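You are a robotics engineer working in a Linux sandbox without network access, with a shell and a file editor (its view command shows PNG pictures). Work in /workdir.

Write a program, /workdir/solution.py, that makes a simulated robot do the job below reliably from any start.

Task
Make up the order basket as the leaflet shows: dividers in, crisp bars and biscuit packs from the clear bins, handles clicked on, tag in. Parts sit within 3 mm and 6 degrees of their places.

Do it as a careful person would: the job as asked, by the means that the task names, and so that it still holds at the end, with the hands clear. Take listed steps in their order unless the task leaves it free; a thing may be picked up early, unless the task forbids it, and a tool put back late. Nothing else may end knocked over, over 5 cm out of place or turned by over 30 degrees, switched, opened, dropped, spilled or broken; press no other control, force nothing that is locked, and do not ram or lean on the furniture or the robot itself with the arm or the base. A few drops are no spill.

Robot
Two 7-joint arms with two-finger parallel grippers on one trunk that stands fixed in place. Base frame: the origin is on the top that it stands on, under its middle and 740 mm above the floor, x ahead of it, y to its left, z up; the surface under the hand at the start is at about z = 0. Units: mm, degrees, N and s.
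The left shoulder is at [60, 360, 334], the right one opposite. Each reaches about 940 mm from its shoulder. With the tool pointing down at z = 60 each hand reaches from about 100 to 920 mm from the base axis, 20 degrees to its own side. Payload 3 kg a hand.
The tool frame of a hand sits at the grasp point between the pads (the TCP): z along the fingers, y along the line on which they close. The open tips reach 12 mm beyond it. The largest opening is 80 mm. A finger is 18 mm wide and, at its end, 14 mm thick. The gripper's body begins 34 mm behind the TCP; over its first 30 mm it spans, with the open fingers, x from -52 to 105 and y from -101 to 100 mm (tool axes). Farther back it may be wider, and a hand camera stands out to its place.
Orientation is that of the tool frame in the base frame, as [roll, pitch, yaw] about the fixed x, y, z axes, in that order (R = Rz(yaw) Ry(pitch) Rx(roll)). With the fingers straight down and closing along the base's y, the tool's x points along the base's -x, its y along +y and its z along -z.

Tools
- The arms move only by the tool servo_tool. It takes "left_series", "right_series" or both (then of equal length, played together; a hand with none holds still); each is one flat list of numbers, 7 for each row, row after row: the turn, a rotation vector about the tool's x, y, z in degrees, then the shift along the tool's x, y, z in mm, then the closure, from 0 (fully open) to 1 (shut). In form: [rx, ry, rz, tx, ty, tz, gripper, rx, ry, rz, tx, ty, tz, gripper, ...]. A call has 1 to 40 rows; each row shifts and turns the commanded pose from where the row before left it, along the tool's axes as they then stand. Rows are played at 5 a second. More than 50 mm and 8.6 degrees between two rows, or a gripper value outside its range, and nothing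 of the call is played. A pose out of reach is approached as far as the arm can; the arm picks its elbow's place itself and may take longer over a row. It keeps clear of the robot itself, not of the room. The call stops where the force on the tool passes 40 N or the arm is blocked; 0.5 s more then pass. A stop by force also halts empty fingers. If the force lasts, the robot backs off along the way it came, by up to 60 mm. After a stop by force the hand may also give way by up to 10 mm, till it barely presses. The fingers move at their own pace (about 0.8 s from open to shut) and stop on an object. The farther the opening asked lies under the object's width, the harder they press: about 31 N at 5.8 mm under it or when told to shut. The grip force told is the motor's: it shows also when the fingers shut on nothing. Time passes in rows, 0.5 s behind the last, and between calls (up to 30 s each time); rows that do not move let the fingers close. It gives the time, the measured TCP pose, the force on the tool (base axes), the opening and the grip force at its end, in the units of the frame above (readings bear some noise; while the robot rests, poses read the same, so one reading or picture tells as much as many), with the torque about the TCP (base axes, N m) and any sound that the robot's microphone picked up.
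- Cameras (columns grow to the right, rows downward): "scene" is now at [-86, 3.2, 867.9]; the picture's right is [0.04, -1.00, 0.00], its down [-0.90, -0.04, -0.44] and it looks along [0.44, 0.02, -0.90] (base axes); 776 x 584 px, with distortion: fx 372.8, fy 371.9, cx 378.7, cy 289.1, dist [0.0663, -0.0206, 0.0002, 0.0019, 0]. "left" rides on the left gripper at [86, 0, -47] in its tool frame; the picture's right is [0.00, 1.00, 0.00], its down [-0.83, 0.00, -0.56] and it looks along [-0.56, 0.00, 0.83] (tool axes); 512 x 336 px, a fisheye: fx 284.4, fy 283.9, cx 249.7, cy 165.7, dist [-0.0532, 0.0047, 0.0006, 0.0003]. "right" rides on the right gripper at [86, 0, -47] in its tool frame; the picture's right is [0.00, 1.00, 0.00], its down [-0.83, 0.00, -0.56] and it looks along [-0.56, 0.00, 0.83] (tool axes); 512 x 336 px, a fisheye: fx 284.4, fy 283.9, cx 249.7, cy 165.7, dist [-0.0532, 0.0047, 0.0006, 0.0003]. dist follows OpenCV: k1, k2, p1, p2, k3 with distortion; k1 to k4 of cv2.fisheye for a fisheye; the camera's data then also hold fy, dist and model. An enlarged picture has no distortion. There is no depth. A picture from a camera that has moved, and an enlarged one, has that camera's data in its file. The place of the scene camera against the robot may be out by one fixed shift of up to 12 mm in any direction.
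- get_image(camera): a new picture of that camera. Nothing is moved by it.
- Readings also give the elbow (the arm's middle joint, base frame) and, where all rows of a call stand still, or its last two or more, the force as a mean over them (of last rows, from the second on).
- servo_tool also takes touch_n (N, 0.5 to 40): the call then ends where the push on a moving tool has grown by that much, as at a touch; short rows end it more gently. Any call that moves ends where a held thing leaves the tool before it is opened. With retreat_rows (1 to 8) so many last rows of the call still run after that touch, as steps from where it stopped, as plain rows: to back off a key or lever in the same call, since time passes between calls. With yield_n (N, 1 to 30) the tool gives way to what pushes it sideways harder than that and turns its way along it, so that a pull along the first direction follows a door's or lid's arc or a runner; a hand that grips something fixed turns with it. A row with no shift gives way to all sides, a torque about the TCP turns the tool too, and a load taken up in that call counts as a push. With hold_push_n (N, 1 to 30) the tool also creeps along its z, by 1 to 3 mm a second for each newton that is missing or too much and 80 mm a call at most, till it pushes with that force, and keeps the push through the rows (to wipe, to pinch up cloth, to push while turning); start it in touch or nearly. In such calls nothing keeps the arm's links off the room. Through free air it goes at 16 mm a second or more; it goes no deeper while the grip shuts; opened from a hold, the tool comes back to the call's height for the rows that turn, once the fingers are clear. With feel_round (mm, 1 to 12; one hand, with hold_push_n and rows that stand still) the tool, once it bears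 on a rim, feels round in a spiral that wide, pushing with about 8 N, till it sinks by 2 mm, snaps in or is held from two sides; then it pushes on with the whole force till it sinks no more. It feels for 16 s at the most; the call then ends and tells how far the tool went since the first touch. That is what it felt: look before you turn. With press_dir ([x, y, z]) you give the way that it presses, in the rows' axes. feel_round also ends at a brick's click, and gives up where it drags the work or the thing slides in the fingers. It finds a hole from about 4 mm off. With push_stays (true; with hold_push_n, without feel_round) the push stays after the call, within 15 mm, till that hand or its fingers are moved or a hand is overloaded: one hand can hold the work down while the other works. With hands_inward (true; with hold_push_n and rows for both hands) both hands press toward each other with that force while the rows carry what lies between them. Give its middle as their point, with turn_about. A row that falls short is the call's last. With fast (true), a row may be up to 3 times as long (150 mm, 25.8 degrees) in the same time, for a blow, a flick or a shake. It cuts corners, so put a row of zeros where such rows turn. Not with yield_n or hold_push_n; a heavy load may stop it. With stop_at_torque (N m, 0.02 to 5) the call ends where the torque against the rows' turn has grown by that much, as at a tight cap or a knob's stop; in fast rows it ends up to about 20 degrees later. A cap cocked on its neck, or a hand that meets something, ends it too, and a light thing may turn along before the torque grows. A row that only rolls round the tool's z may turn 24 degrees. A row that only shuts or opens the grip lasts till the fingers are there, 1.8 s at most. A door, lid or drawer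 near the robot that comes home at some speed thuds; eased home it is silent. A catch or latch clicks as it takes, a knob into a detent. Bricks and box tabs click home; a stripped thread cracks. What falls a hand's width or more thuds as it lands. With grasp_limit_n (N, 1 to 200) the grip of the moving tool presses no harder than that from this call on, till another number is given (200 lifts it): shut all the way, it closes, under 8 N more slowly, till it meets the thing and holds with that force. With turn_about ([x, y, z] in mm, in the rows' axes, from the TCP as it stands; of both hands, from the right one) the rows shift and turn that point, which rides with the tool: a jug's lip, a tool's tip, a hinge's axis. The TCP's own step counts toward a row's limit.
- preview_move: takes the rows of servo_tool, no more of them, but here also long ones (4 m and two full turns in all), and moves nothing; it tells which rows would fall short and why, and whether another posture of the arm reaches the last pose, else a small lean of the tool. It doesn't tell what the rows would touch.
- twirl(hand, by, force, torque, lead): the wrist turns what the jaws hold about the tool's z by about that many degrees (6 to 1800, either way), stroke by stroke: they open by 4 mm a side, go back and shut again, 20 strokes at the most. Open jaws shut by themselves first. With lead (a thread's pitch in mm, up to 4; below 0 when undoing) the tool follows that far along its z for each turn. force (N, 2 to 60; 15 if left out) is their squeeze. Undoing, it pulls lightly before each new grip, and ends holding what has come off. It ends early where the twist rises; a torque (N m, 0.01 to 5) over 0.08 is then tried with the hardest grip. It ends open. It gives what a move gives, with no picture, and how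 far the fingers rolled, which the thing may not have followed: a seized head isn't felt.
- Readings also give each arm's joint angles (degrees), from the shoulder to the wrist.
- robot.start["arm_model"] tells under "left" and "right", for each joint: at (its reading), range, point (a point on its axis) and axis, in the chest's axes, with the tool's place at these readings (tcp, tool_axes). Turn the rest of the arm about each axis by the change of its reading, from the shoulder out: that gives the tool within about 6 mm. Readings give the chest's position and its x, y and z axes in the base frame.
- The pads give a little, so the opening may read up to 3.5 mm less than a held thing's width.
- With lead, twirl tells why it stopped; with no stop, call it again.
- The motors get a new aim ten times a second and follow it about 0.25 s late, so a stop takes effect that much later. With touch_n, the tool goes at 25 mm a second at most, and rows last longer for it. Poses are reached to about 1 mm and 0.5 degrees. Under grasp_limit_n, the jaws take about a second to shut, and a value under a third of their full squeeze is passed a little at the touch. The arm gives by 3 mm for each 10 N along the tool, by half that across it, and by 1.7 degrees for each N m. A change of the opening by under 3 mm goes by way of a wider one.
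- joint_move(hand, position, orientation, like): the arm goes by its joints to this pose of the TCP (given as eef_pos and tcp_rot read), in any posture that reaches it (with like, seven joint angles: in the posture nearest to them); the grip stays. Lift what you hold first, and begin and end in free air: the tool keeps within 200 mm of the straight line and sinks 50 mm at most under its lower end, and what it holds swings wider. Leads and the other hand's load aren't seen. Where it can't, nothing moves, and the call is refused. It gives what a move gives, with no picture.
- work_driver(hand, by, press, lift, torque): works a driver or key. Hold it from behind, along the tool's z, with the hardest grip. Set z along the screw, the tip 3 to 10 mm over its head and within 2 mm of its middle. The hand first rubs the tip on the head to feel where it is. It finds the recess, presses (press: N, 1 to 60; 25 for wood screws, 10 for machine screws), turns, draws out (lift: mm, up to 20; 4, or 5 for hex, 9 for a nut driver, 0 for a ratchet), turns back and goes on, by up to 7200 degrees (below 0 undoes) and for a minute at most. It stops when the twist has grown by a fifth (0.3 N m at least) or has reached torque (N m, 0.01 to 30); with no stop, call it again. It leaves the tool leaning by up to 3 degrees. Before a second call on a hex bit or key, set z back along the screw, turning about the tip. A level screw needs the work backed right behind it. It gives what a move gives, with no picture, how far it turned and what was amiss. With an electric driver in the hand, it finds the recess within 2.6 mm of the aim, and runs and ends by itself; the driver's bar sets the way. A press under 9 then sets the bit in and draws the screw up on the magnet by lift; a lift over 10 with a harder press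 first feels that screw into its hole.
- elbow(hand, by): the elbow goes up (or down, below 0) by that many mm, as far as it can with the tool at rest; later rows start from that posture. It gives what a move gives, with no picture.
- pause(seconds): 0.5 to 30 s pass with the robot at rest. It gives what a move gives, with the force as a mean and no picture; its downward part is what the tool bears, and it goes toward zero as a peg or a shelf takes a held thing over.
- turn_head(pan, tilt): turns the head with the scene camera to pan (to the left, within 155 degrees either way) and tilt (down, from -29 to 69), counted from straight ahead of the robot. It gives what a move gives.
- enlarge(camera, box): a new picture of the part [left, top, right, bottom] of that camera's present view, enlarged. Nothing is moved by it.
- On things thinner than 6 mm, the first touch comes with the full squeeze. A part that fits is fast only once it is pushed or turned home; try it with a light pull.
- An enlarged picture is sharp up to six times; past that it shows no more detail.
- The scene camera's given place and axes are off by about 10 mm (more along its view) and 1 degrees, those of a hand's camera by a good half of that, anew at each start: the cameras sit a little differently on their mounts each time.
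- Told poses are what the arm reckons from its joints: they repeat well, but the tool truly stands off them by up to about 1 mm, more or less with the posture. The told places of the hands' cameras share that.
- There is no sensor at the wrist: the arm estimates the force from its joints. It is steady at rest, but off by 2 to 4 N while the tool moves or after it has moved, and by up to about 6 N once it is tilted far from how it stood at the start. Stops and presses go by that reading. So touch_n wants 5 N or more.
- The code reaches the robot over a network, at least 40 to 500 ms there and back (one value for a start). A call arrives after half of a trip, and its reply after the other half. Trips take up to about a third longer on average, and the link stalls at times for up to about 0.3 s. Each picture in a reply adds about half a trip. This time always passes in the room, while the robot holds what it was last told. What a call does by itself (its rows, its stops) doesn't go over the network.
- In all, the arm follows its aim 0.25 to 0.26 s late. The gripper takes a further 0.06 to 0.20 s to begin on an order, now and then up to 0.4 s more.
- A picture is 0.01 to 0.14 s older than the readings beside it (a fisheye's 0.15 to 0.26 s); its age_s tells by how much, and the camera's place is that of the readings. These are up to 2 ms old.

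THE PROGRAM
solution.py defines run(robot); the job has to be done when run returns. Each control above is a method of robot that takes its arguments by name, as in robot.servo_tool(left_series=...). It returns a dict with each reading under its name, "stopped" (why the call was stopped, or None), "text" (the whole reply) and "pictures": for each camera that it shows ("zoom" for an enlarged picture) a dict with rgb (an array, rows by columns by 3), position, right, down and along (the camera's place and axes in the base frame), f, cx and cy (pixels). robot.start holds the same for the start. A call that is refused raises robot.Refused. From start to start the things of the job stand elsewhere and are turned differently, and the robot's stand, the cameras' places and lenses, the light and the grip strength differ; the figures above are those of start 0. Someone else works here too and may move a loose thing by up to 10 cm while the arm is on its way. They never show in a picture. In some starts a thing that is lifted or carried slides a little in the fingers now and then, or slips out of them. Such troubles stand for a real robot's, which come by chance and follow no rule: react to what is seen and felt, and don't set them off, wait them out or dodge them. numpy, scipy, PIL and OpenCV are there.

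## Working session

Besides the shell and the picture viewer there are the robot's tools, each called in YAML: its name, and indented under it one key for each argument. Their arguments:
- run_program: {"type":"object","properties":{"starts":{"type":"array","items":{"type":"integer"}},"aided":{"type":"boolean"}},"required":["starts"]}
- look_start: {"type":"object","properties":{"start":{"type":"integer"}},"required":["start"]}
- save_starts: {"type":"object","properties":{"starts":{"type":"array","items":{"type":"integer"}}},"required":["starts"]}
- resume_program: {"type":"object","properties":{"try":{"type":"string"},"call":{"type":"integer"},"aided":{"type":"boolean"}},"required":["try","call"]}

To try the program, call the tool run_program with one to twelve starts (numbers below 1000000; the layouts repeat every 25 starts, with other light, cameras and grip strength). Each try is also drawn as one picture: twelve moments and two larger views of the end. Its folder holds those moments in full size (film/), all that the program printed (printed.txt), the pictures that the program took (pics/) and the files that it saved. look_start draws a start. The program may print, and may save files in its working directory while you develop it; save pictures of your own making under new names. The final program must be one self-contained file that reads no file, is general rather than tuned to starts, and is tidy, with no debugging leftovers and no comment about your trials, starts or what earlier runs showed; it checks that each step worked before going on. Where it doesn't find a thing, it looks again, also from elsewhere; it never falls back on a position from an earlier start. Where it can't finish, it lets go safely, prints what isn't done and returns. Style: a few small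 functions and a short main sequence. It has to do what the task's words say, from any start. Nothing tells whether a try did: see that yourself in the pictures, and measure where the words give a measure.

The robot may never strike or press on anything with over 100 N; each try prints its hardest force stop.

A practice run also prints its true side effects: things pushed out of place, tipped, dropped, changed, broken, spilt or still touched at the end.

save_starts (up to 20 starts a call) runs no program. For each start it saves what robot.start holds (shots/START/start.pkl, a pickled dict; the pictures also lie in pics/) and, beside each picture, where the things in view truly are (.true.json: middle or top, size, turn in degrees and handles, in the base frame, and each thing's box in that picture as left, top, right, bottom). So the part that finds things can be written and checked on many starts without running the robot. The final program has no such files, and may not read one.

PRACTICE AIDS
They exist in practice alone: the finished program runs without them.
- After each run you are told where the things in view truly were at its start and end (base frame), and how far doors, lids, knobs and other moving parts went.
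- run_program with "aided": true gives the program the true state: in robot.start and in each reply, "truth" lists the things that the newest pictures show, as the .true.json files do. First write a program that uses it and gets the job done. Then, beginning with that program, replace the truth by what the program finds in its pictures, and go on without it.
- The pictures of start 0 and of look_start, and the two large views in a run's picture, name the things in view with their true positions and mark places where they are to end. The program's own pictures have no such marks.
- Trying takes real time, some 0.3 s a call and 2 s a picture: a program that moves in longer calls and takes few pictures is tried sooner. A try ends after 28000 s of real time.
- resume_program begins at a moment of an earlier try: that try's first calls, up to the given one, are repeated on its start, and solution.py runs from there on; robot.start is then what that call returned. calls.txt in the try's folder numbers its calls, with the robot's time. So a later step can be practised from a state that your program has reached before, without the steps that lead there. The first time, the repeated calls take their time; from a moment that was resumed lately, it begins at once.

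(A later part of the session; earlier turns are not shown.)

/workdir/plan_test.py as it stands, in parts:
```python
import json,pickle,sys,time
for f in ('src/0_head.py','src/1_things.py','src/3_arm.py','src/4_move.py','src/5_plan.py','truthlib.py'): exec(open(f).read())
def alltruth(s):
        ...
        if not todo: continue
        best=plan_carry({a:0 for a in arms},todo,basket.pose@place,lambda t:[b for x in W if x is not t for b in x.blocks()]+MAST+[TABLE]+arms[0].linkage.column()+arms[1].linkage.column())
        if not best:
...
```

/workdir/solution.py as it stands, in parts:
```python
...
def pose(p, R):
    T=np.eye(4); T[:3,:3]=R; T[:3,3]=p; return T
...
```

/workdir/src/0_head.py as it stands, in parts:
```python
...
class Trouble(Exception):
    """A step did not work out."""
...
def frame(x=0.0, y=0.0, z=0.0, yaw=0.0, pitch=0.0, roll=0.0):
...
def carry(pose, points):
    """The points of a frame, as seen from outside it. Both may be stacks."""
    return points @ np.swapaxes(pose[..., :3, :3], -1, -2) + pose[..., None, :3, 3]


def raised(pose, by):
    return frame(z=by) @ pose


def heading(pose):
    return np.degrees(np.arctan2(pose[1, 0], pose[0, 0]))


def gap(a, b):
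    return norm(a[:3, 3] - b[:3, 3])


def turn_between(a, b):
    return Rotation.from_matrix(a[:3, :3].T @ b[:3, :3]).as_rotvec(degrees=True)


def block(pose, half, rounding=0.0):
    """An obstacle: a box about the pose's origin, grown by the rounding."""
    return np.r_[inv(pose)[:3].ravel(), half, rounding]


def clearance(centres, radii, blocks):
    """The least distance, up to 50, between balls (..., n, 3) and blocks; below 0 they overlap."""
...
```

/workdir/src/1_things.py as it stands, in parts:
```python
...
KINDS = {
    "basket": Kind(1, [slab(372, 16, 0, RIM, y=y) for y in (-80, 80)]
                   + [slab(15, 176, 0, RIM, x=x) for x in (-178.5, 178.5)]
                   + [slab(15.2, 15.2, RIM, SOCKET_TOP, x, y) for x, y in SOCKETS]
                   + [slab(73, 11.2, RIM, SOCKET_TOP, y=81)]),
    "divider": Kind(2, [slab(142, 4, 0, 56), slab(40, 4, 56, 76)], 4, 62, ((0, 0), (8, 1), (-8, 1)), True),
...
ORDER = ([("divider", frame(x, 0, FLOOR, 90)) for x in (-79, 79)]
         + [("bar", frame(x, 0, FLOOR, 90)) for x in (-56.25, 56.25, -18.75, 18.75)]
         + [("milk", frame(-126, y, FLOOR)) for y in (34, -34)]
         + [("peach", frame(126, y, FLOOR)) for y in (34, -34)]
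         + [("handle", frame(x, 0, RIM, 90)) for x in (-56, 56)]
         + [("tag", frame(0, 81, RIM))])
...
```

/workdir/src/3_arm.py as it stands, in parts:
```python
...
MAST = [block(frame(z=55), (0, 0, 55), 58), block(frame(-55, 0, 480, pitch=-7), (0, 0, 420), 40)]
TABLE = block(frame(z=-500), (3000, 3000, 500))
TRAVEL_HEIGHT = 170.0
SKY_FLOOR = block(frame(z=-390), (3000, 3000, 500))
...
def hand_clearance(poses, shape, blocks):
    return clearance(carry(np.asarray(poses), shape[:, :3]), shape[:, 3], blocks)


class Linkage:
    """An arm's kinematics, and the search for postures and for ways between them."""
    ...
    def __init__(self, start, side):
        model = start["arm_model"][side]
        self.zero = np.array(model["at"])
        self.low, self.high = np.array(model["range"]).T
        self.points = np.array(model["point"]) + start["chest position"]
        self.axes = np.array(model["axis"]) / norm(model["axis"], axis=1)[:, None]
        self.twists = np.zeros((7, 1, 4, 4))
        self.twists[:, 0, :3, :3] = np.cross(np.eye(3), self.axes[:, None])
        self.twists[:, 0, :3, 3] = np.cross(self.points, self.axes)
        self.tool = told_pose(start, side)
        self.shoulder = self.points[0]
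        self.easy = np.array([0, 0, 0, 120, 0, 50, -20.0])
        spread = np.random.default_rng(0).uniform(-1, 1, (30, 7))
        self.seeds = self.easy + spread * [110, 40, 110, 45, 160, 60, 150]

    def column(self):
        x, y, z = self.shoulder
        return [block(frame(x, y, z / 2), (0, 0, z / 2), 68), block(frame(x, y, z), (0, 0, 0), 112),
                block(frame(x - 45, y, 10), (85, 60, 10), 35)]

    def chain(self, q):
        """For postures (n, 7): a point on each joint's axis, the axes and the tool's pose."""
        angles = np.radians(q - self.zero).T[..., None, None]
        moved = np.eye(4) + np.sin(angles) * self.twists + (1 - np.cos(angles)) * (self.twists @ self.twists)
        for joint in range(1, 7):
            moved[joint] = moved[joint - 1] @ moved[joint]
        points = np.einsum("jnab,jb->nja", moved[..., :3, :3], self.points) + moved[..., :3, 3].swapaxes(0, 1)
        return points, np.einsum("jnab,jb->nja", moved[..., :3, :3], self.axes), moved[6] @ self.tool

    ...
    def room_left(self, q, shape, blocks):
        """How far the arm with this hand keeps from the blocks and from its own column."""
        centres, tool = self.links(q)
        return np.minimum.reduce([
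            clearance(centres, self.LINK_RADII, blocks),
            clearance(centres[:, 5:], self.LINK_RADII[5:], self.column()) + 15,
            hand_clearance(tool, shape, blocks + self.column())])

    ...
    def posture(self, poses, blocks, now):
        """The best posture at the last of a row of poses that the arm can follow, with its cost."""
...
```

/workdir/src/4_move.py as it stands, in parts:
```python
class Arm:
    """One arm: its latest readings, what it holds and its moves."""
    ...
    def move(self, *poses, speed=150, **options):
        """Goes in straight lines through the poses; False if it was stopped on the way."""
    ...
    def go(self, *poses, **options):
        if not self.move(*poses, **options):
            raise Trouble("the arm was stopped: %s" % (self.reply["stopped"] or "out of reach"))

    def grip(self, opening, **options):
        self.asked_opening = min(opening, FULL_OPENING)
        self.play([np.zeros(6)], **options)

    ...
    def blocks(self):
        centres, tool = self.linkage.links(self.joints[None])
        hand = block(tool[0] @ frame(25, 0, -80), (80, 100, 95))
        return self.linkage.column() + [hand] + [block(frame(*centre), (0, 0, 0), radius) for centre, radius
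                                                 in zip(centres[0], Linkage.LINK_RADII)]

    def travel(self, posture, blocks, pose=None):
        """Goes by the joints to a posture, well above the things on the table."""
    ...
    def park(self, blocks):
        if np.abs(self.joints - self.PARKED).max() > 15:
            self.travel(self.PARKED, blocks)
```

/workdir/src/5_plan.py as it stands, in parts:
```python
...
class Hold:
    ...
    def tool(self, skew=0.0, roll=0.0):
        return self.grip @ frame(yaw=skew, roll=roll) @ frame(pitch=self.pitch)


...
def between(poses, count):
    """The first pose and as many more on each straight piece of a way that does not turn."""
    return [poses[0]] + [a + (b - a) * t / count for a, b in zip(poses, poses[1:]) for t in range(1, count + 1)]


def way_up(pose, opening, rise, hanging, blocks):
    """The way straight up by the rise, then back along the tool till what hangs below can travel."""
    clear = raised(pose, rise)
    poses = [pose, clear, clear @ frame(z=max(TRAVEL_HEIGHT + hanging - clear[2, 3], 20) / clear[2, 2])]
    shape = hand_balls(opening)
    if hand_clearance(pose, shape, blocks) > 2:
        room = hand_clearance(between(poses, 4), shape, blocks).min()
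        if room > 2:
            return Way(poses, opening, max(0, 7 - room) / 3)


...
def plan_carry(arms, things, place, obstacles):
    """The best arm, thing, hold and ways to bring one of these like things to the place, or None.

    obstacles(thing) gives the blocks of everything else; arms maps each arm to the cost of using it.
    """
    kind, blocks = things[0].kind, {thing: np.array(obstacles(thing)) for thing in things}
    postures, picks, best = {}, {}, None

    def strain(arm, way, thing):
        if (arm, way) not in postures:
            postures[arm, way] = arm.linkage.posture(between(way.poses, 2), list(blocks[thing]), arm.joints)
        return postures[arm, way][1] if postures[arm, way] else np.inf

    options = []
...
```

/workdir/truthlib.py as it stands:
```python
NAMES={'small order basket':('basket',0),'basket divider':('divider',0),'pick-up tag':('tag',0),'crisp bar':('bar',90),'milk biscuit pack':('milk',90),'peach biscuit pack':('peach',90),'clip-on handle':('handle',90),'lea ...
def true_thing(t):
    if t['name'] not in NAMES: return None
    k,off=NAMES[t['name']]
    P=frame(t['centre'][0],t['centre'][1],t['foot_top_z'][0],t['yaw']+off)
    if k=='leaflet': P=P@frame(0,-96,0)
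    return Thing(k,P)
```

```bash
cd /workdir; python3 - <<'E'
p='src/3_arm.py'; s=open(p).read()
a=s.index("    def column(self):"); b=s.index("    def chain(self")
s=s[:a]+s[b:]
s=s.replace("TRAVEL_HEIGHT = 170.0",'''COLUMNS = {side: [block(frame(60, y, 167), (0, 0, 167), 68), block(frame(60, y, 334), (0, 0, 0), 112),
                  block(frame(15, y, 10), (85, 60, 10), 35)] for side, y in (("left", 360), ("right", -360))}
FIXED = MAST + [TABLE] + COLUMNS["left"] + COLUMNS["right"]
TRAVEL_HEIGHT = 170.0''')
s=s.replace("        self.shoulder = self.points[0]\n","        self.column = COLUMNS[side]\n        self.others = MAST + [TABLE] + COLUMNS[\"left\" if side == \"right\" else \"right\"]\n")
s=s.replace("self.shoulder","self.points[0]")
s=s.replace("clearance(centres, self.LINK_RADII, blocks),","clearance(centres, self.LINK_RADII, blocks + self.others),").replace("blocks + self.column())","blocks + FIXED)").replace("self.column()","self.column")
open(p,'w').write(s)
p='src/4_move.py'; s=open(p).read()
s=s.replace('''        return self.linkage.column() + [hand] + [block(frame(*centre), (0, 0, 0), radius) for centre, radius
                                                 in zip(centres[0], Linkage.LINK_RADII)]''','''        return [hand] + [block(frame(*centre), (0, 0, 0), radius)
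                         for centre, radius in zip(centres[0], Linkage.LINK_RADII)]''')
open(p,'w').write(s)
p='src/5_plan.py'; s=open(p).read()
s=s.replace("{thing: np.array(obstacles(thing)) for thing in things}","{thing: obstacles(thing) for thing in things}").replace("list(blocks[thing])","blocks[thing]")
s=s.replace("    if hand_clearance(pose, shape, blocks) > 2:\n        room = hand_clearance(between(poses, 4), shape, blocks).min()","    if hand_clearance(pose, shape, blocks + FIXED) > 2:\n        room = hand_clearance(between(poses, 4), shape, blocks + FIXED).min()")
open(p,'w').write(s)
s=open('plan_test.py').read()
s=s.replace("+MAST+[TABLE]+arms[0].linkage.column()+arms[1].linkage.column()","")
open('plan_test.py','w').write(s)
E
python3 plan_test.py 7
```

```text
== 7
divider [502.  75.] r cost 0.5 pick 0.0 put 0.0 hold 0.0 0 4 op 16 drop 0 [ 42  18   2 109   0  52 -37] [  24   -4   32  138    3   44 -126] 0.3s
divider [ 468. -193.] r cost 0.7 pick 0.0 put 0.0 hold 0.0 0 4 op 16 drop 0 [ 19  -9   2 146   0  43 -61] [  37  -24    6  160    3   44 -140] 0.3s
bar [340. 293.] r cost 6.5 pick 1.4 put 3.8 hold 33.0 0 30 op 42 drop 45 [  65   39   -1   81    1   59 -115] [ 56  -5   2 147   0  37  57] 1.5s
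bar [342. 350.] r cost 5.9 pick 0.9 put 3.8 hold -33.0 0 30 op 42 drop 45 [65 51  1 59 -1 68 69] [ 42 -12   0 155   0  36  41] 1.4s
bar [345. 406.] r cost 3.4 pick 0.0 put 1.6 hold 0.0 0 30 op 45 drop 19 [  63   49    7   66   -2   55 -110] [  39   -7   13  149    2   37 -130] 2.1s
bar [338. 236.] r cost 3.3 pick 0.0 put 1.6 hold 0.0 0 30 op 45 drop 19 [  69   36   -3   84   -1   68 -109] [  45  -11    4  154    1   36 -132] 0.9s
milk [ 302. -378.] l cost 4.4 pick 0.0 put 4.2 hold 0.0 0 47 op 59 drop 50 [71 52  0 58  0 69 26] [ 42 -12   0 155   0  37 -46] 0.7s
milk [ 139. -190.] l cost 7.4 pick 0.0 put 4.2 hold 0.0 15 47 op 62 drop 51 [  48    2   33  143  -26   19 -166] [ 20 -13  35 151   0  52 -34] 0.8s
peach [ 604. -394.] r cost 4.9 pick 0.0 put 4.2 hold 0.0 0 47 op 59 drop 50 [ -5  10   1 127   0  42  63] [ 32 -19   0 162   0  37 -57] 0.6s
peach [ 324. -527.] r cost 6.5 pick 0.0 put 4.2 hold 0.0 15 47 op 59 drop 51 [-54 -15  26 153   3  54 -16] [-20 -64  75 157  51  72 -84] 0.8s
handle [529. 316.] l cost 0.3 pick 0.0 put 0.0 hold 16.0 0 10 op 22 drop 0 [  0  -7   2 139   0  48 -85] [  48  -12    2  144    0   47 -128] 0.2s
handle [ 446. -389.] r cost 0.4 pick 0.0 put 0.0 hold 16.0 0 10 op 22 drop 0 [ -6 -22   4 153   2  48  86] [  42  -22    0  153    0   48 -137] 0.2s
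tag [485. -59.] l cost 0.5 pick 0.0 put 0.2 hold 6.0 0 4 op 16 drop 0 [ 40  15   3 116  -1  48 -52] [ 12   5  36 132  -4  44 -37] 0.2s
total 10s
```

```bash
cd /workdir; (OMP_NUM_THREADS=1 python3 plan_test.py 0 1 2 3 4 5 6 7 8 9 10 11 12 > /tmp/p1.txt &  OMP_NUM_THREADS=1 python3 plan_test.py 13 14 15 16 17 18 19 20 21 22 23 24 > /tmp/p2.txt; wait); cat /tmp/p1.txt /tmp/p2.txt | cut -c1-170
```

```text
== 0
milk [93.  8.] l cost 14.6 pick 0.1 put 4.5 hold 0.0 -30 73 op 80 drop 54 [ -44   27  104  150    0   52 -117] [  23  -11    1  152   14   67 -162] 0.5s
total 11s
== 1
bar [297. 402.] l cost 6.0 pick 0.0 put 1.8 hold -33.0 15 30 op 45 drop 21 [-77 -40  65 155  40  71 -50] [ 39  -9   1 150  12  51  31] 7.3s
total 16s
== 2
bar [113.  66.] r cost 5.7 pick 0.0 put 1.5 hold 33.0 0 30 op 48 drop 18 [ 69 -11  10 153   3  37 -64] [ -88   73  106  161  -69   79 -110] 1.3s
peach [  95. -542.] r cost 10.3 pick 0.0 put 4.2 hold 0.0 45 47 op 59 drop 51 [-84   1   0 138   2  84   2] [-64  53 109 158 -58 107   0] 0.7s
total 11s
== 3
bar [315. -67.] r cost 7.9 pick 0.8 put 3.8 hold -33.0 0 30 op 42 drop 45 [ 43 -10   2 153   0  37  46] [-69 -56  64 166  58  63 -56] 2.0s
milk [ 182. -855.] r cost 8.4 pick 0.0 put 4.2 hold 0.0 45 47 op 59 drop 51 [-44  17  -4 119 -41  71 -41] [ 25  -9  29 152 -21  75 -25] 0.9s
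peach [  94. -516.] r cost 9.1 pick 0.0 put 4.2 hold 0.0 45 47 op 59 drop 51 [-84  -2   0 143   2  83   2] [-58  -2   1 144  22  79  19] 0.8s
total 9s
== 4
peach [ 227. -469.] r cost 8.1 pick 0.0 put 4.2 hold 0.0 45 47 op 59 drop 51 [-45   4  18 135  -3  85  -1] [-45 -30 104 130   2  79 -40] 1.9s
total 8s
== 5
peach [ 285. -563.] r cost 8.0 pick 0.0 put 4.2 hold 0.0 30 47 op 59 drop 51 [-68  -3  11 142  15  68  18] [-64  48 111 155 -52  90   0] 1.2s
total 9s
== 6
milk [ 319. -179.] r cost 9.0 pick 0.0 put 4.2 hold 0.0 30 47 op 65 drop 51 [-10 -21  67 149  -2  59 -47] [   0   12   65  148  -30   -1 -173] 1.3s
milk [333.  44.] r cost 12.3 pick 0.0 put 4.5 hold 0.0 15 73 op 80 drop 54 [ -6  15  56 128   0  51  55] [ 25  21  51 122  -2  46  80] 0.9s
peach [ 114. -207.] l cost 8.3 pick 0.0 put 4.2 hold 0.0 -15 47 op 62 drop 51 [ 35  23  43 115   1  52 -74] [  54    2   27  134   -4   57 -187] 0.6s
total 15s
== 7
total 10s
== 8
milk [ 263. -478.] r cost 9.1 pick 1.4 put 4.2 hold 0.0 45 47 op 59 drop 51 [-29   7  10 130  -7  86  -5] [ 63  15   2 118 -18  87 -17] 1.9s
peach [ 245. -560.] r cost 9.4 pick 0.0 put 4.2 hold 0.0 45 47 op 59 drop 51 [-27  10  -3 126 -11  86 -11] [-62  44 108 155 -55 101  -2] 1.2s
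total 11s
== 9
milk [ 553. -595.] r cost 10.4 pick 0.6 put 4.2 hold 0.0 30 47 op 77 drop 51 [ -2  22  -8 109 -24  66 -46] [ 49   6   7 129 -14  71 -18] 0.9s
peach [ 109. -549.] r cost 9.3 pick 0.0 put 4.2 hold 0.0 45 47 op 59 drop 51 [-85   0 -13 141  11  82  10] [-61  42 105 152 -50 100   1] 1.3s
total 10s
== 10
bar [330. 384.] l cost 5.3 pick 1.1 put 1.8 hold -33.0 15 30 op 42 drop 21 [ -8 -15   0 155   2  54   6] [ 34  -6   2 146  13  51  32] 2.6s
total 10s
== 11
peach [ 189. -581.] r cost 11.0 pick 0.0 put 4.2 hold 0.0 45 47 op 59 drop 51 [-44 -22 -62 155  13  67  40] [-83 -20  33 160  37  80  16] 1.0s
total 14s
== 12
total 5s
== 13
divider [ 486. -534.] r cost 3.8 pick 0.0 put 0.2 hold 0.0 30 4 op 16 drop 0 [-60  10  23 121  19  70  40] [ 45 -62 -68 152 -41  99  35] 0.7s
bar [321. -10.] r cost 8.7 pick 0.0 put 4.9 hold -33.0 30 30 op 42 drop 59 [ -9  24  50 116   0  70  41] [-33 -14  12 153   0  69  -5] 2.4s
bar [115. -52.] r cost 8.0 pick 0.0 put 1.8 hold -33.0 15 30 op 48 drop 21 [ 69  -9   2 149   9  53  21] [-74 -60  66 163  49  79 -39] 1.9s
milk [ 538. -751.] r cost 9.2 pick 0.0 put 4.2 hold 0.0 15 47 op 59 drop 51 [-26  23  -6 107 -15  53 -69] [-85  74 113 166 -61  95   9] 0.8s
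peach [ 338. -854.] r cost 8.5 pick 0.0 put 4.2 hold 0.0 30 47 op 59 drop 51 [-51  41  -1  75 -10  91 -21] [-76 -22  17 161  30  65  26] 1.1s
handle [ 451. -727.] r cost 3.5 pick 0.0 put 0.0 hold 16.0 45 10 op 22 drop 0 [-64  44   8  64  17 109  33] [-30 -12   9 143  -1  93  -4] 0.5s
total 11s
== 14
bar [ 182. -140.] l cost 5.2 pick 1.0 put 1.5 hold -33.0 0 30 op 45 drop 18 [ 75   8   6 130 -16  39  -2] [ 59  25   4 104  -2  50  64] 1.2s
peach [ 177. -485.] l cost 13.1 pick 0.7 put 4.2 hold 0.0 45 47 op 69 drop 51 [54 45 17 80 43 47 94] [  26   30   34  126  -46  -13 -170] 1.8s
total 11s
== 15
bar [372. -39.] r cost 8.5 pick 0.0 put 4.9 hold -33.0 15 30 op 42 drop 59 [-15  12  53 128   0  54  42] [ 44 -62 -70 158 -55  84  21] 1.6s
bar [ 274. -262.] r cost 6.4 pick 0.0 put 1.8 hold -33.0 15 30 op 45 drop 21 [-43 -45  68 156  39  71  -2] [-58 -19  26 158   0  51 -34] 4.0s
milk [  -2. -626.] r cost 9.3 pick 0.0 put 4.2 hold 0.0 45 47 op 59 drop 51 [-102    0  -36  142   24   78   22] [-74 -13  27 155  34  78  20] 1.2s
milk [ 292. -807.] r cost 15.6 pick 0.0 put 4.5 hold 0.0 30 73 op 80 drop 54 [-72  29   2  96  10  82  19] [-77 -66  73 160  41  89 -54] 0.7s
total 13s
== 16
divider [ 424. -478.] r cost 3.8 pick 0.0 put 0.2 hold 0.0 30 4 op 16 drop 0 [-57 -33  63 154   0  48 -79] [-117   61  110  151  -41   98   35] 0.6s
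milk [ 288. -661.] r cost 8.2 pick 0.0 put 4.2 hold 0.0 45 47 op 59 drop 51 [-32   4  13 135 -36  74 -30] [-16 -23  78 147   0  76 -34] 0.9s
peach [ 256. -768.] r cost 8.1 pick 0.0 put 4.2 hold 0.0 45 47 op 59 drop 51 [-40  20   2 113 -32  81 -32] [-56  -6   4 149  27  76  22] 0.8s
peach [   5. -510.] r cost 14.7 pick 0.0 put 4.6 hold 0.0 45 73 op 80 drop 55 [-14 -49 -88 140 -33  97  33] [-33  -4  17 147  -8  81  -9] 0.9s
handle [ 467. -712.] r cost 3.7 pick 0.0 put 0.0 hold 16.0 45 10 op 22 drop 0 [-73  24  12  98  30  86  45] [-22 -11  16 142   0  93  -5] 0.3s
total 7s
== 17
bar [300.  19.] r cost 7.9 pick 0.7 put 3.8 hold 33.0 0 30 op 42 drop 45 [ 55  -6   5 148   1  37  66] [  46  -66  -69  165  -64   71 -146] 1.4s
milk [  56. -672.] r cost 8.2 pick 0.0 put 4.2 hold 0.0 45 47 op 59 drop 51 [-64   0  11 143 -31  75 -27] [-16 -20  71 150  -9  72 -35] 1.3s
peach [ 133. -515.] r cost 11.6 pick 0.2 put 4.2 hold 0.0 30 47 op 62 drop 51 [ -2 -66 -76 155 -41  91  34] [-70 -19  22 158  28  67  22] 1.2s
total 9s
== 18
bar [ 102. -177.] r cost 8.0 pick 0.0 put 1.8 hold -15.0 15 30 op 45 drop 21 [145 -73 -69 164 -54  92   7] [  0 -16  -7 156  -4  54  -4] 7.5s
peach [ 584. -672.] r cost 7.9 pick 0.3 put 4.2 hold 0.0 30 47 op 59 drop 51 [-40  61  14  40  -4 107  16] [-54 -11   7 152  23  64  27] 0.8s
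total 12s
== 19
milk [ 117. -589.] r cost 9.2 pick 0.0 put 4.2 hold 0.0 45 47 op 59 drop 51 [-55   4   1 134 -13  84 -11] [-101  -30   60  157   51   89   13] 1.2s
total 11s
== 20
bar [530. 192.] l cost 7.3 pick 0.0 put 1.5 hold -33.0 15 30 op 57 drop 18 [ 26  12   2 121 -12  57 -34] [ -32  -17  102  138    6   32 -114] 1.1s
peach [ 530. -292.] l cost 9.0 pick 0.2 put 4.2 hold 0.0 15 47 op 69 drop 51 [  47   39   11   86  -22   40 -174] [ 64  31   7  92  -9  71 -15] 0.7s
total 8s
== 21
bar [181. -96.] r cost 8.8 pick 1.5 put 3.8 hold -33.0 0 30 op 42 drop 45 [  0 -66  70 164  64  72   1] [ 26 -42 -63 161 -49  52   7] 3.2s
bar [ 195. -151.] r cost 5.8 pick 0.9 put 1.8 hold -33.0 15 30 op 42 drop 21 [-23 -60  70 157  57  84 -15] [-41 -17  25 155   4  54 -17] 2.8s
bar [ 208. -206.] r cost 6.7 pick 0.0 put 1.8 hold -33.0 15 30 op 45 drop 21 [-25 -62  72 158  49  83 -10] [-43 -15  22 154   0  53 -19] 5.6s
milk [ 167. -670.] r cost 11.2 pick 0.1 put 4.2 hold 0.0 45 47 op 65 drop 51 [-76  23   1 107   2  94   3] [-66  52 107 156 -58 107   0] 1.3s
total 17s
== 22
bar [441. 417.] l cost 5.4 pick 0.0 put 1.6 hold 15.0 0 30 op 57 drop 19 [ -2 -15  -4 158  -2  36  30] [  37  -13    8  156    3   36 -137] 1.6s
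total 14s
== 23
milk [  93. -527.] r cost 9.4 pick 0.0 put 4.2 hold 0.0 45 47 op 59 drop 51 [-84  -2 -15 144   8  82   8] [-36 -28  95 137   1  76 -40] 2.5s
peach [ 293. -755.] r cost 9.4 pick 0.0 put 4.2 hold 0.0 45 47 op 59 drop 51 [-35  20   3 113 -33  81 -33] [-74 -14  25 156  33  78  19] 0.8s
total 10s
== 24
bar [594. 452.] l cost 7.4 pick 0.0 put 3.8 hold -33.0 0 30 op 42 drop 45 [ -7  12   0 123   0  43 -45] [-10 -66  67 167  63  71  -8] 1.5s
bar [264. 376.] r cost 6.7 pick 1.5 put 1.6 hold 0.0 0 30 op 57 drop 19 [ 68  48   9  65  -7  66 -61] [ 40   0  29 141   0  38  78] 4.4s
milk [ 105. -187.] r cost 9.3 pick 0.0 put 4.2 hold 0.0 30 47 op 59 drop 51 [ 10 -53  72 156  37  85 -41] [  45   10   26  142  -15   -1 -174] 1.3s
total 14s
```

```bash
cd /workdir; mkdir -p devsrc; cat > devsrc/spy.py <<'E'


import pickle as _pk, time as _time, traceback as _tb
class Spy:
    """development wrapper: counts calls, keeps truth and picture metadata"""
    def __init__(s, robot):
        s.r=robot; s.start=robot.start; s.Refused=robot.Refused; s.n=0; s.log=[]; s.truth=robot.start.get('truth'); s.tag=''; s.read=robot.start; s.extra={}
    def __getattr__(s,name):
        f=getattr(s.r,name)
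        def call(**kw):
            s.n+=1
            r=f(**kw)
            if 'clock' in r: s.read=r
            if r.get('pictures'):
                s.truth=r.get('truth')
                for c,p in r['pictures'].items():
                    s.log.append(dict(n=s.n,name=c,cam=kw.get('camera'),tag=s.tag,pic={k:v for k,v in p.items() if k!='rgb'},truth=s.truth,read={k:v for k,v in s.read.items() if k not in('pictures','text','truth','arm_model')},extra=dict(s.extra)))
            odd={k:v for k,v in r.items() if not k.startswith(('left_','right_','chest','head')) and k not in('text','pictures','truth','clock') and v}
            if odd: print('   [%d %s t=%.0f] %s'%(s.n,name,s.read['clock'],str(odd)[:260]))
            return r
        return call
    def save(s): _pk.dump(s.log,open('log.pkl','wb'))
def say(*a):
    print('[%d t=%.0f]'%(SPY.n,SPY.read['clock']),*[np.round(x,1).tolist() if isinstance(x,(np.ndarray,float)) else x for x in a])
_run=run
def run(robot):
    global SPY
    SPY=Spy(robot)
    try: _run(SPY)
    except Exception: _tb.print_exc(); print(_tb.format_exc())
    finally: SPY.save(); say('end; cpu',_time.process_time())
E
cat > devsrc/aided1.py <<'E'


class Job:
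    def __init__(self, robot):
        self.robot = robot
        self.arms = [Arm(robot, "left"), Arm(robot, "right")]
        self.things, self.placed = [], []
        self.absorb()

    def absorb(self):
        for t in self.robot.truth or []:
            new = true_thing(t)
            if not new: continue
            if any(a.held and a.held.kind == new.kind and gap(a.pose @ a.in_hand, new.pose) < 60 for a in self.arms):
                a=[a for a in self.arms if a.held][0]
                P=a.pose@a.in_hand; say('  in hand truth', t['centre'], t['yaw'], t['tilt'], 'model', carry(P,np.array([[0,0,KINDS[new.kind].solids and max(m[2]+h[2] for m,h in KINDS[new.kind].solids)/2]]))[0], heading(P))
                continue
            old = sorted([o for o in self.things if o.kind == new.kind and not any(a.held is o for a in self.arms)], key=lambda o: gap(o.pose, new.pose))
            full = len([o for o in self.things if o.kind == new.kind]) >= (KINDS[new.kind].count if new.kind in KINDS else 9)
            if old and (gap(old[0].pose, new.pose) < 25 or full):
                if gap(old[0].pose, new.pose) > 3: say('  moved', new.kind, old[0].pose[:3,3], new.pose[:3,3], t['tilt'])
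                if abs((heading(new.pose)-heading(old[0].pose)+180)%360-180)>90: new.pose=new.pose@frame(yaw=180)
                old[0].pose = new.pose; old[0].tilt=t['tilt']; old[0].t=t
            else:
                self.things.append(new)

    def look(self, camera, tag):
        self.robot.tag = tag
        a=[a for a in self.arms if a.held]
        self.robot.extra = dict(things=[(t.kind,t.pose.copy()) for t in self.things], held=(a[0].held.kind,a[0].in_hand) if a else None)
        self.robot.get_image(camera=camera); self.absorb()

    @property
    def basket(self):
        return next(t for t in self.things if t.kind == "basket")

    def obstacles(self, without=None):
        return [b for thing in self.things if thing is not without for b in thing.blocks()]

    def hover(self, arm, way, without):
        other = next(a for a in self.arms if a is not arm)
        other.park(self.obstacles(arm.held) + arm.blocks())
        found = arm.linkage.posture(between(way.poses, 2), self.obstacles(without), arm.joints)
        if not found: raise Trouble("no posture")
        arm.travel(found[0], self.obstacles(arm.held) + other.blocks(), way.poses[-1])
        say('  hover', arm.side, arm.joints, 'asked', found[0])

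    def pick(self, plan):
        arm, thing = plan.arm, plan.thing
        arm.grip(plan.pick.opening)
        self.hover(arm, plan.pick, thing)
        before = thing.pose.copy()
        self.look(arm.side, 'pick '+thing.kind)
        if gap(before, thing.pose) > 6: raise Trouble('moved')
        low, clear, top = [thing.pose @ inv(before) @ p for p in plan.pick.poses]
        arm.go(clear)
        arm.go(low, speed=30, touch_n=8)
        say('  low err', arm.pose[:3,3]-low[:3,3], turn_between(low, arm.pose), arm.joints)
        arm.grip(0, grasp_limit_n=200 if KINDS[thing.kind].stands else LIMIT)
        say('  shut', arm.opening, arm.reply[arm.side+'_finger_force'], arm.force)
        if arm.opening < plan.hold.width - 5 or arm.opening < 1:
            arm.grip(plan.pick.opening); arm.go(clear, top); raise Trouble('empty')
        flip = min((0,180), key=lambda f: norm(turn_between(thing.pose @ frame(yaw=f) @ plan.hold.tool(), low)))
        arm.held, arm.in_hand = thing, inv(plan.hold.tool())
        arm.go(clear, speed=60); arm.go(top)

    def put(self, plan, place):
        arm, thing = plan.arm, plan.thing
        before = self.basket.pose.copy()
        self.hover(arm, plan.put, thing)
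        self.look(arm.side, 'put '+thing.kind)
        low, clear, top = [self.basket.pose @ inv(before) @ p for p in plan.put.poses]
        arm.go(clear)
        self.look(arm.side, 'putlow '+thing.kind)
        say('  clear err', arm.pose[:3,3]-clear[:3,3], turn_between(clear, arm.pose), arm.joints, arm.force)
        if KINDS[thing.kind].stands:
            arm.move(raised(low, -3), speed=30, touch_n=8)
            say('  touch', arm.pose[:3,3]-low[:3,3], arm.force, arm.opening)
            if thing.kind == 'handle':
                for f in (15, 25, 35):
                    if arm.pose[2,3]-low[2,3] < 0.5: break
                    arm.move(raised(low, -10), speed=10, touch_n=f)
                    say('  push', f, arm.pose[:3,3]-low[:3,3], arm.force, arm.opening)
                z=arm.pose.copy()
                arm.move(raised(z, 6), speed=10, touch_n=7)
                say('  pull', arm.pose[:3,3]-low[:3,3], arm.force, arm.opening)
                arm.move(z, speed=10)
        else:
            arm.go(low, speed=30, touch_n=8)
            say('  low err', arm.pose[:3,3]-low[:3,3], turn_between(low, arm.pose), arm.joints)
        thing.pose = self.basket.pose @ place
        arm.held = None
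        arm.grip(plan.put.opening)
        arm.go(clear, speed=60); arm.go(top)
        self.look(arm.side, 'check '+thing.kind)
        err = inv(self.basket.pose @ place) @ thing.pose
        say('  RESULT', thing.kind, err[:3,3], (heading(err)+90)%180-90, getattr(thing,'tilt',None))
        self.placed.append(thing)

LIMIT = 10
def run(robot):
    job = Job(robot)
    for arm, other in (job.arms, job.arms[::-1]):
        arm.park(job.obstacles() + other.blocks())
    job.look('scene', 'survey')
    say([t.kind for t in job.things])
    last = None
    for kind, place in ORDER:
        for attempt in range(3):
            todo = [t for t in job.things if t.kind == kind and t not in job.placed]
            if not todo: say('none', kind); break
            plan = plan_carry({a: 0.7 * (a is not last) for a in job.arms}, todo, job.basket.pose @ place, job.obstacles)
            if not plan: say('no plan', kind); break
            last = plan.arm
            say(kind, plan.thing.pose[:2,3], plan.arm.side, 'cost', plan.cost, plan.hold.grip[0,3], plan.hold.pitch, plan.hold.width, plan.pick.opening, 'fall', plan.put.poses[0][2,3]-(place@plan.hold.tool())[2,3])
            try:
                job.pick(plan); job.put(plan, place); break
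            except Trouble as t:
                say('TROUBLE', t)
                arm = plan.arm
                if arm.held and arm.opening > 1: return
                arm.held = None; arm.grip(40); arm.move(raised(arm.pose, max(5, 200-arm.pose[2,3])))
                job.look(arm.side, 'trouble'); arm.park(job.obstacles()); job.look('scene', 'trouble')
    last.park(job.obstacles())
    job.look('scene', 'end')
E
cat > build.py <<'E'
import sys
open('/workdir/solution.py','w').write(''.join(open('/workdir/'+f).read() for f in sys.argv[1:]))
E
python3 build.py src/0_head.py src/1_things.py src/3_arm.py src/4_move.py src/5_plan.py truthlib.py devsrc/aided1.py devsrc/spy.py; python3 -c "import solution"
```

```text
(no output)
```

run_program:
  starts: [7]
  aided: true

```text
start 7: the program ran to its end; ended at 565 s after 329 calls; force stops 9, the hardest at 109 N; side effects: none; picture: runs/011_start7/film.png
truly, at the start (base frame, mm): small order basket middle [322.0, -36.0, 39.0], turned -89.0 degrees; basket divider middle [502.0, 75.0, 46.0], turned -97.0 degrees; basket divider middle [468.0, -193.0, 46.0], turned -97.0 degrees; pick-up tag middle [485.0, -59.0, 34.0], turned -97.0 degrees; crisp bar middle [345.0, 406.0, 18.0], turned -90.0 degrees; crisp bar middle [342.0, 350.0, 18.0], turned -93.0 degrees; crisp bar middle [340.0, 293.0, 18.0], turned -91.0 degrees; crisp bar middle [338.0, 236.0, 18.0], turned -94.0 degrees; milk biscuit pack middle [139.0, -190.0, 15.0], turned 178.0 degrees; milk biscuit pack middle [302.0, -378.0, 19.0], turned 45.0 degrees; peach biscuit pack middle [324.0, -527.0, 15.0], turned -106.0 degrees; peach biscuit pack middle [604.0, -394.0, 15.0], turned 23.0 degrees; clip-on handle middle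 [529.0, 316.0, 53.0], turned 2.0 degrees; clip-on handle middle [446.0, -389.0, 53.0], turned 0.0 degrees; left handle holder middle [529.0, 316.0, 10.0], turned -88.0 degrees; leaflet middle [661.0, -55.0, 133.0], turned -92.0 degrees
truly, at the end (base frame, mm): small order basket middle [322.0, -36.0, 39.0], turned -89.0 degrees; basket divider middle [323.0, -114.0, 42.0], turned -179.0 degrees; basket divider middle [320.0, 43.0, 42.0], turned 1.0 degrees; pick-up tag middle [403.0, -35.0, 92.0], turned -89.0 degrees; crisp bar middle [321.0, 20.0, 18.0], turned -89.0 degrees; crisp bar middle [342.0, 350.0, 18.0], turned -93.0 degrees; crisp bar middle [340.0, 293.0, 18.0], turned -91.0 degrees; crisp bar middle [338.0, 236.0, 18.0], turned -94.0 degrees; milk biscuit pack middle [139.0, -190.0, 15.0], turned 178.0 degrees; milk biscuit pack middle [302.0, -378.0, 19.0], turned 45.0 degrees; peach biscuit pack middle [290.0, -162.0, 19.0], turned 1.0 degrees; peach biscuit pack middle [368.0, -164.0, 19.0], turned -180.0 degrees; clip-on handle middle [323.0, -92.0, 111.0], turned -89.0 degrees; clip-on handle middle [321.0, 20.0, 111.0], turned -89.0 degrees
.1]
   [312 servo_tool t=540] {"left joints allow a turn about the tool's z of": [190.0, -210.0], 'stops so far': '9, the hardest at 109 N'}
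   [313 servo_tool t=543] {"left joints allow a turn about the tool's z of": [190.0, -210.0], 'stops so far': '9, the hardest at 109 N'}
[313 t=543]   low err [-0.2, -0.6, -0.1] [-0.2, 0.1, 0.1] [42.1, 33.2, 2.0, 116.9, -2.5, 29.9, -51.2]
   [314 servo_tool t=544] {"left joints allow a turn about the tool's z of": [190.0, -210.0], 'stops so far': '9, the hardest at 109 N'}
[314 t=544]   shut 3.2 38.0 [0.2, -0.1, 1.4]
   [315 servo_tool t=545] {"left joints allow a turn about the tool's z of": [190.0, -210.0], 'stops so far': '9, the hardest at 109 N'}
   [316 servo_tool t=547] {"left joints allow a turn about the tool's z of": [160.0, -180.0], 'stops so far': '9, the hardest at 109 N'}
   [317 joint_move t=548] {'stops so far': '9, the hardest at 109 N'}
[317 t=548]   hover left [42.7, 4.0, 5.9, 132.2, -0.7, 43.6, -39.9] asked [49.6, 4.0, -1.1, 132.0, 0.2, 43.9, -40.6]
[318 t=548]   in hand truth [403.0, -34.0, 197.0] -89.0 0 model [403.4, -34.6, 195.8] 91.0
   [319 servo_tool t=550] {"left joints allow a turn about the tool's z of": [210.0, -200.0], 'stops so far': '9, the hardest at 109 N'}
[320 t=550]   in hand truth [403.0, -35.0, 119.0] -89.0 0 model [403.4, -34.8, 118.9] 91.0
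[320 t=550]   clear err [0.4, -0.2, -0.1] [-0.1, 0.0, 0.0] [42.5, 13.1, 5.9, 133.9, -2.6, 33.1, -38.6] [0.4, -0.3, 2.0]
   [321 servo_tool t=552] {'stopped': "stopped in row 6 (left hand): the force on the tool changed by as much as was asked; the commanded pose now lies on the row's line, as far along as the tool got", "left joints allow a turn about the tool's z of": [210.0, -200.0], 'stops so far': '
[321 t=552]   touch [0.3, -0.5, 0.1] [0.4, 0.8, 0.7] 3.2
   [322 servo_tool t=553] {"left joints allow a turn about the tool's z of": [210.0, -200.0], 'stops so far': '9, the hardest at 109 N'}
   [323 servo_tool t=554] {"left joints allow a turn about the tool's z of": [210.0, -200.0], 'stops so far': '9, the hardest at 109 N'}
   [324 servo_tool t=556] {"left joints allow a turn about the tool's z of": [170.0, -160.0], 'stops so far': '9, the hardest at 109 N'}
[325 t=556]   RESULT tag [0.4, 0.0, 0.0] 0.0 0
   [326 joint_move t=559] {'stops so far': '9, the hardest at 109 N'}
   [327 joint_move t=562] {'stops so far': '9, the hardest at 109 N'}
   [328 joint_move t=564] {'stops so far': '9, the hardest at 109 N'}
[329 t=564] end; cpu 23.7
```

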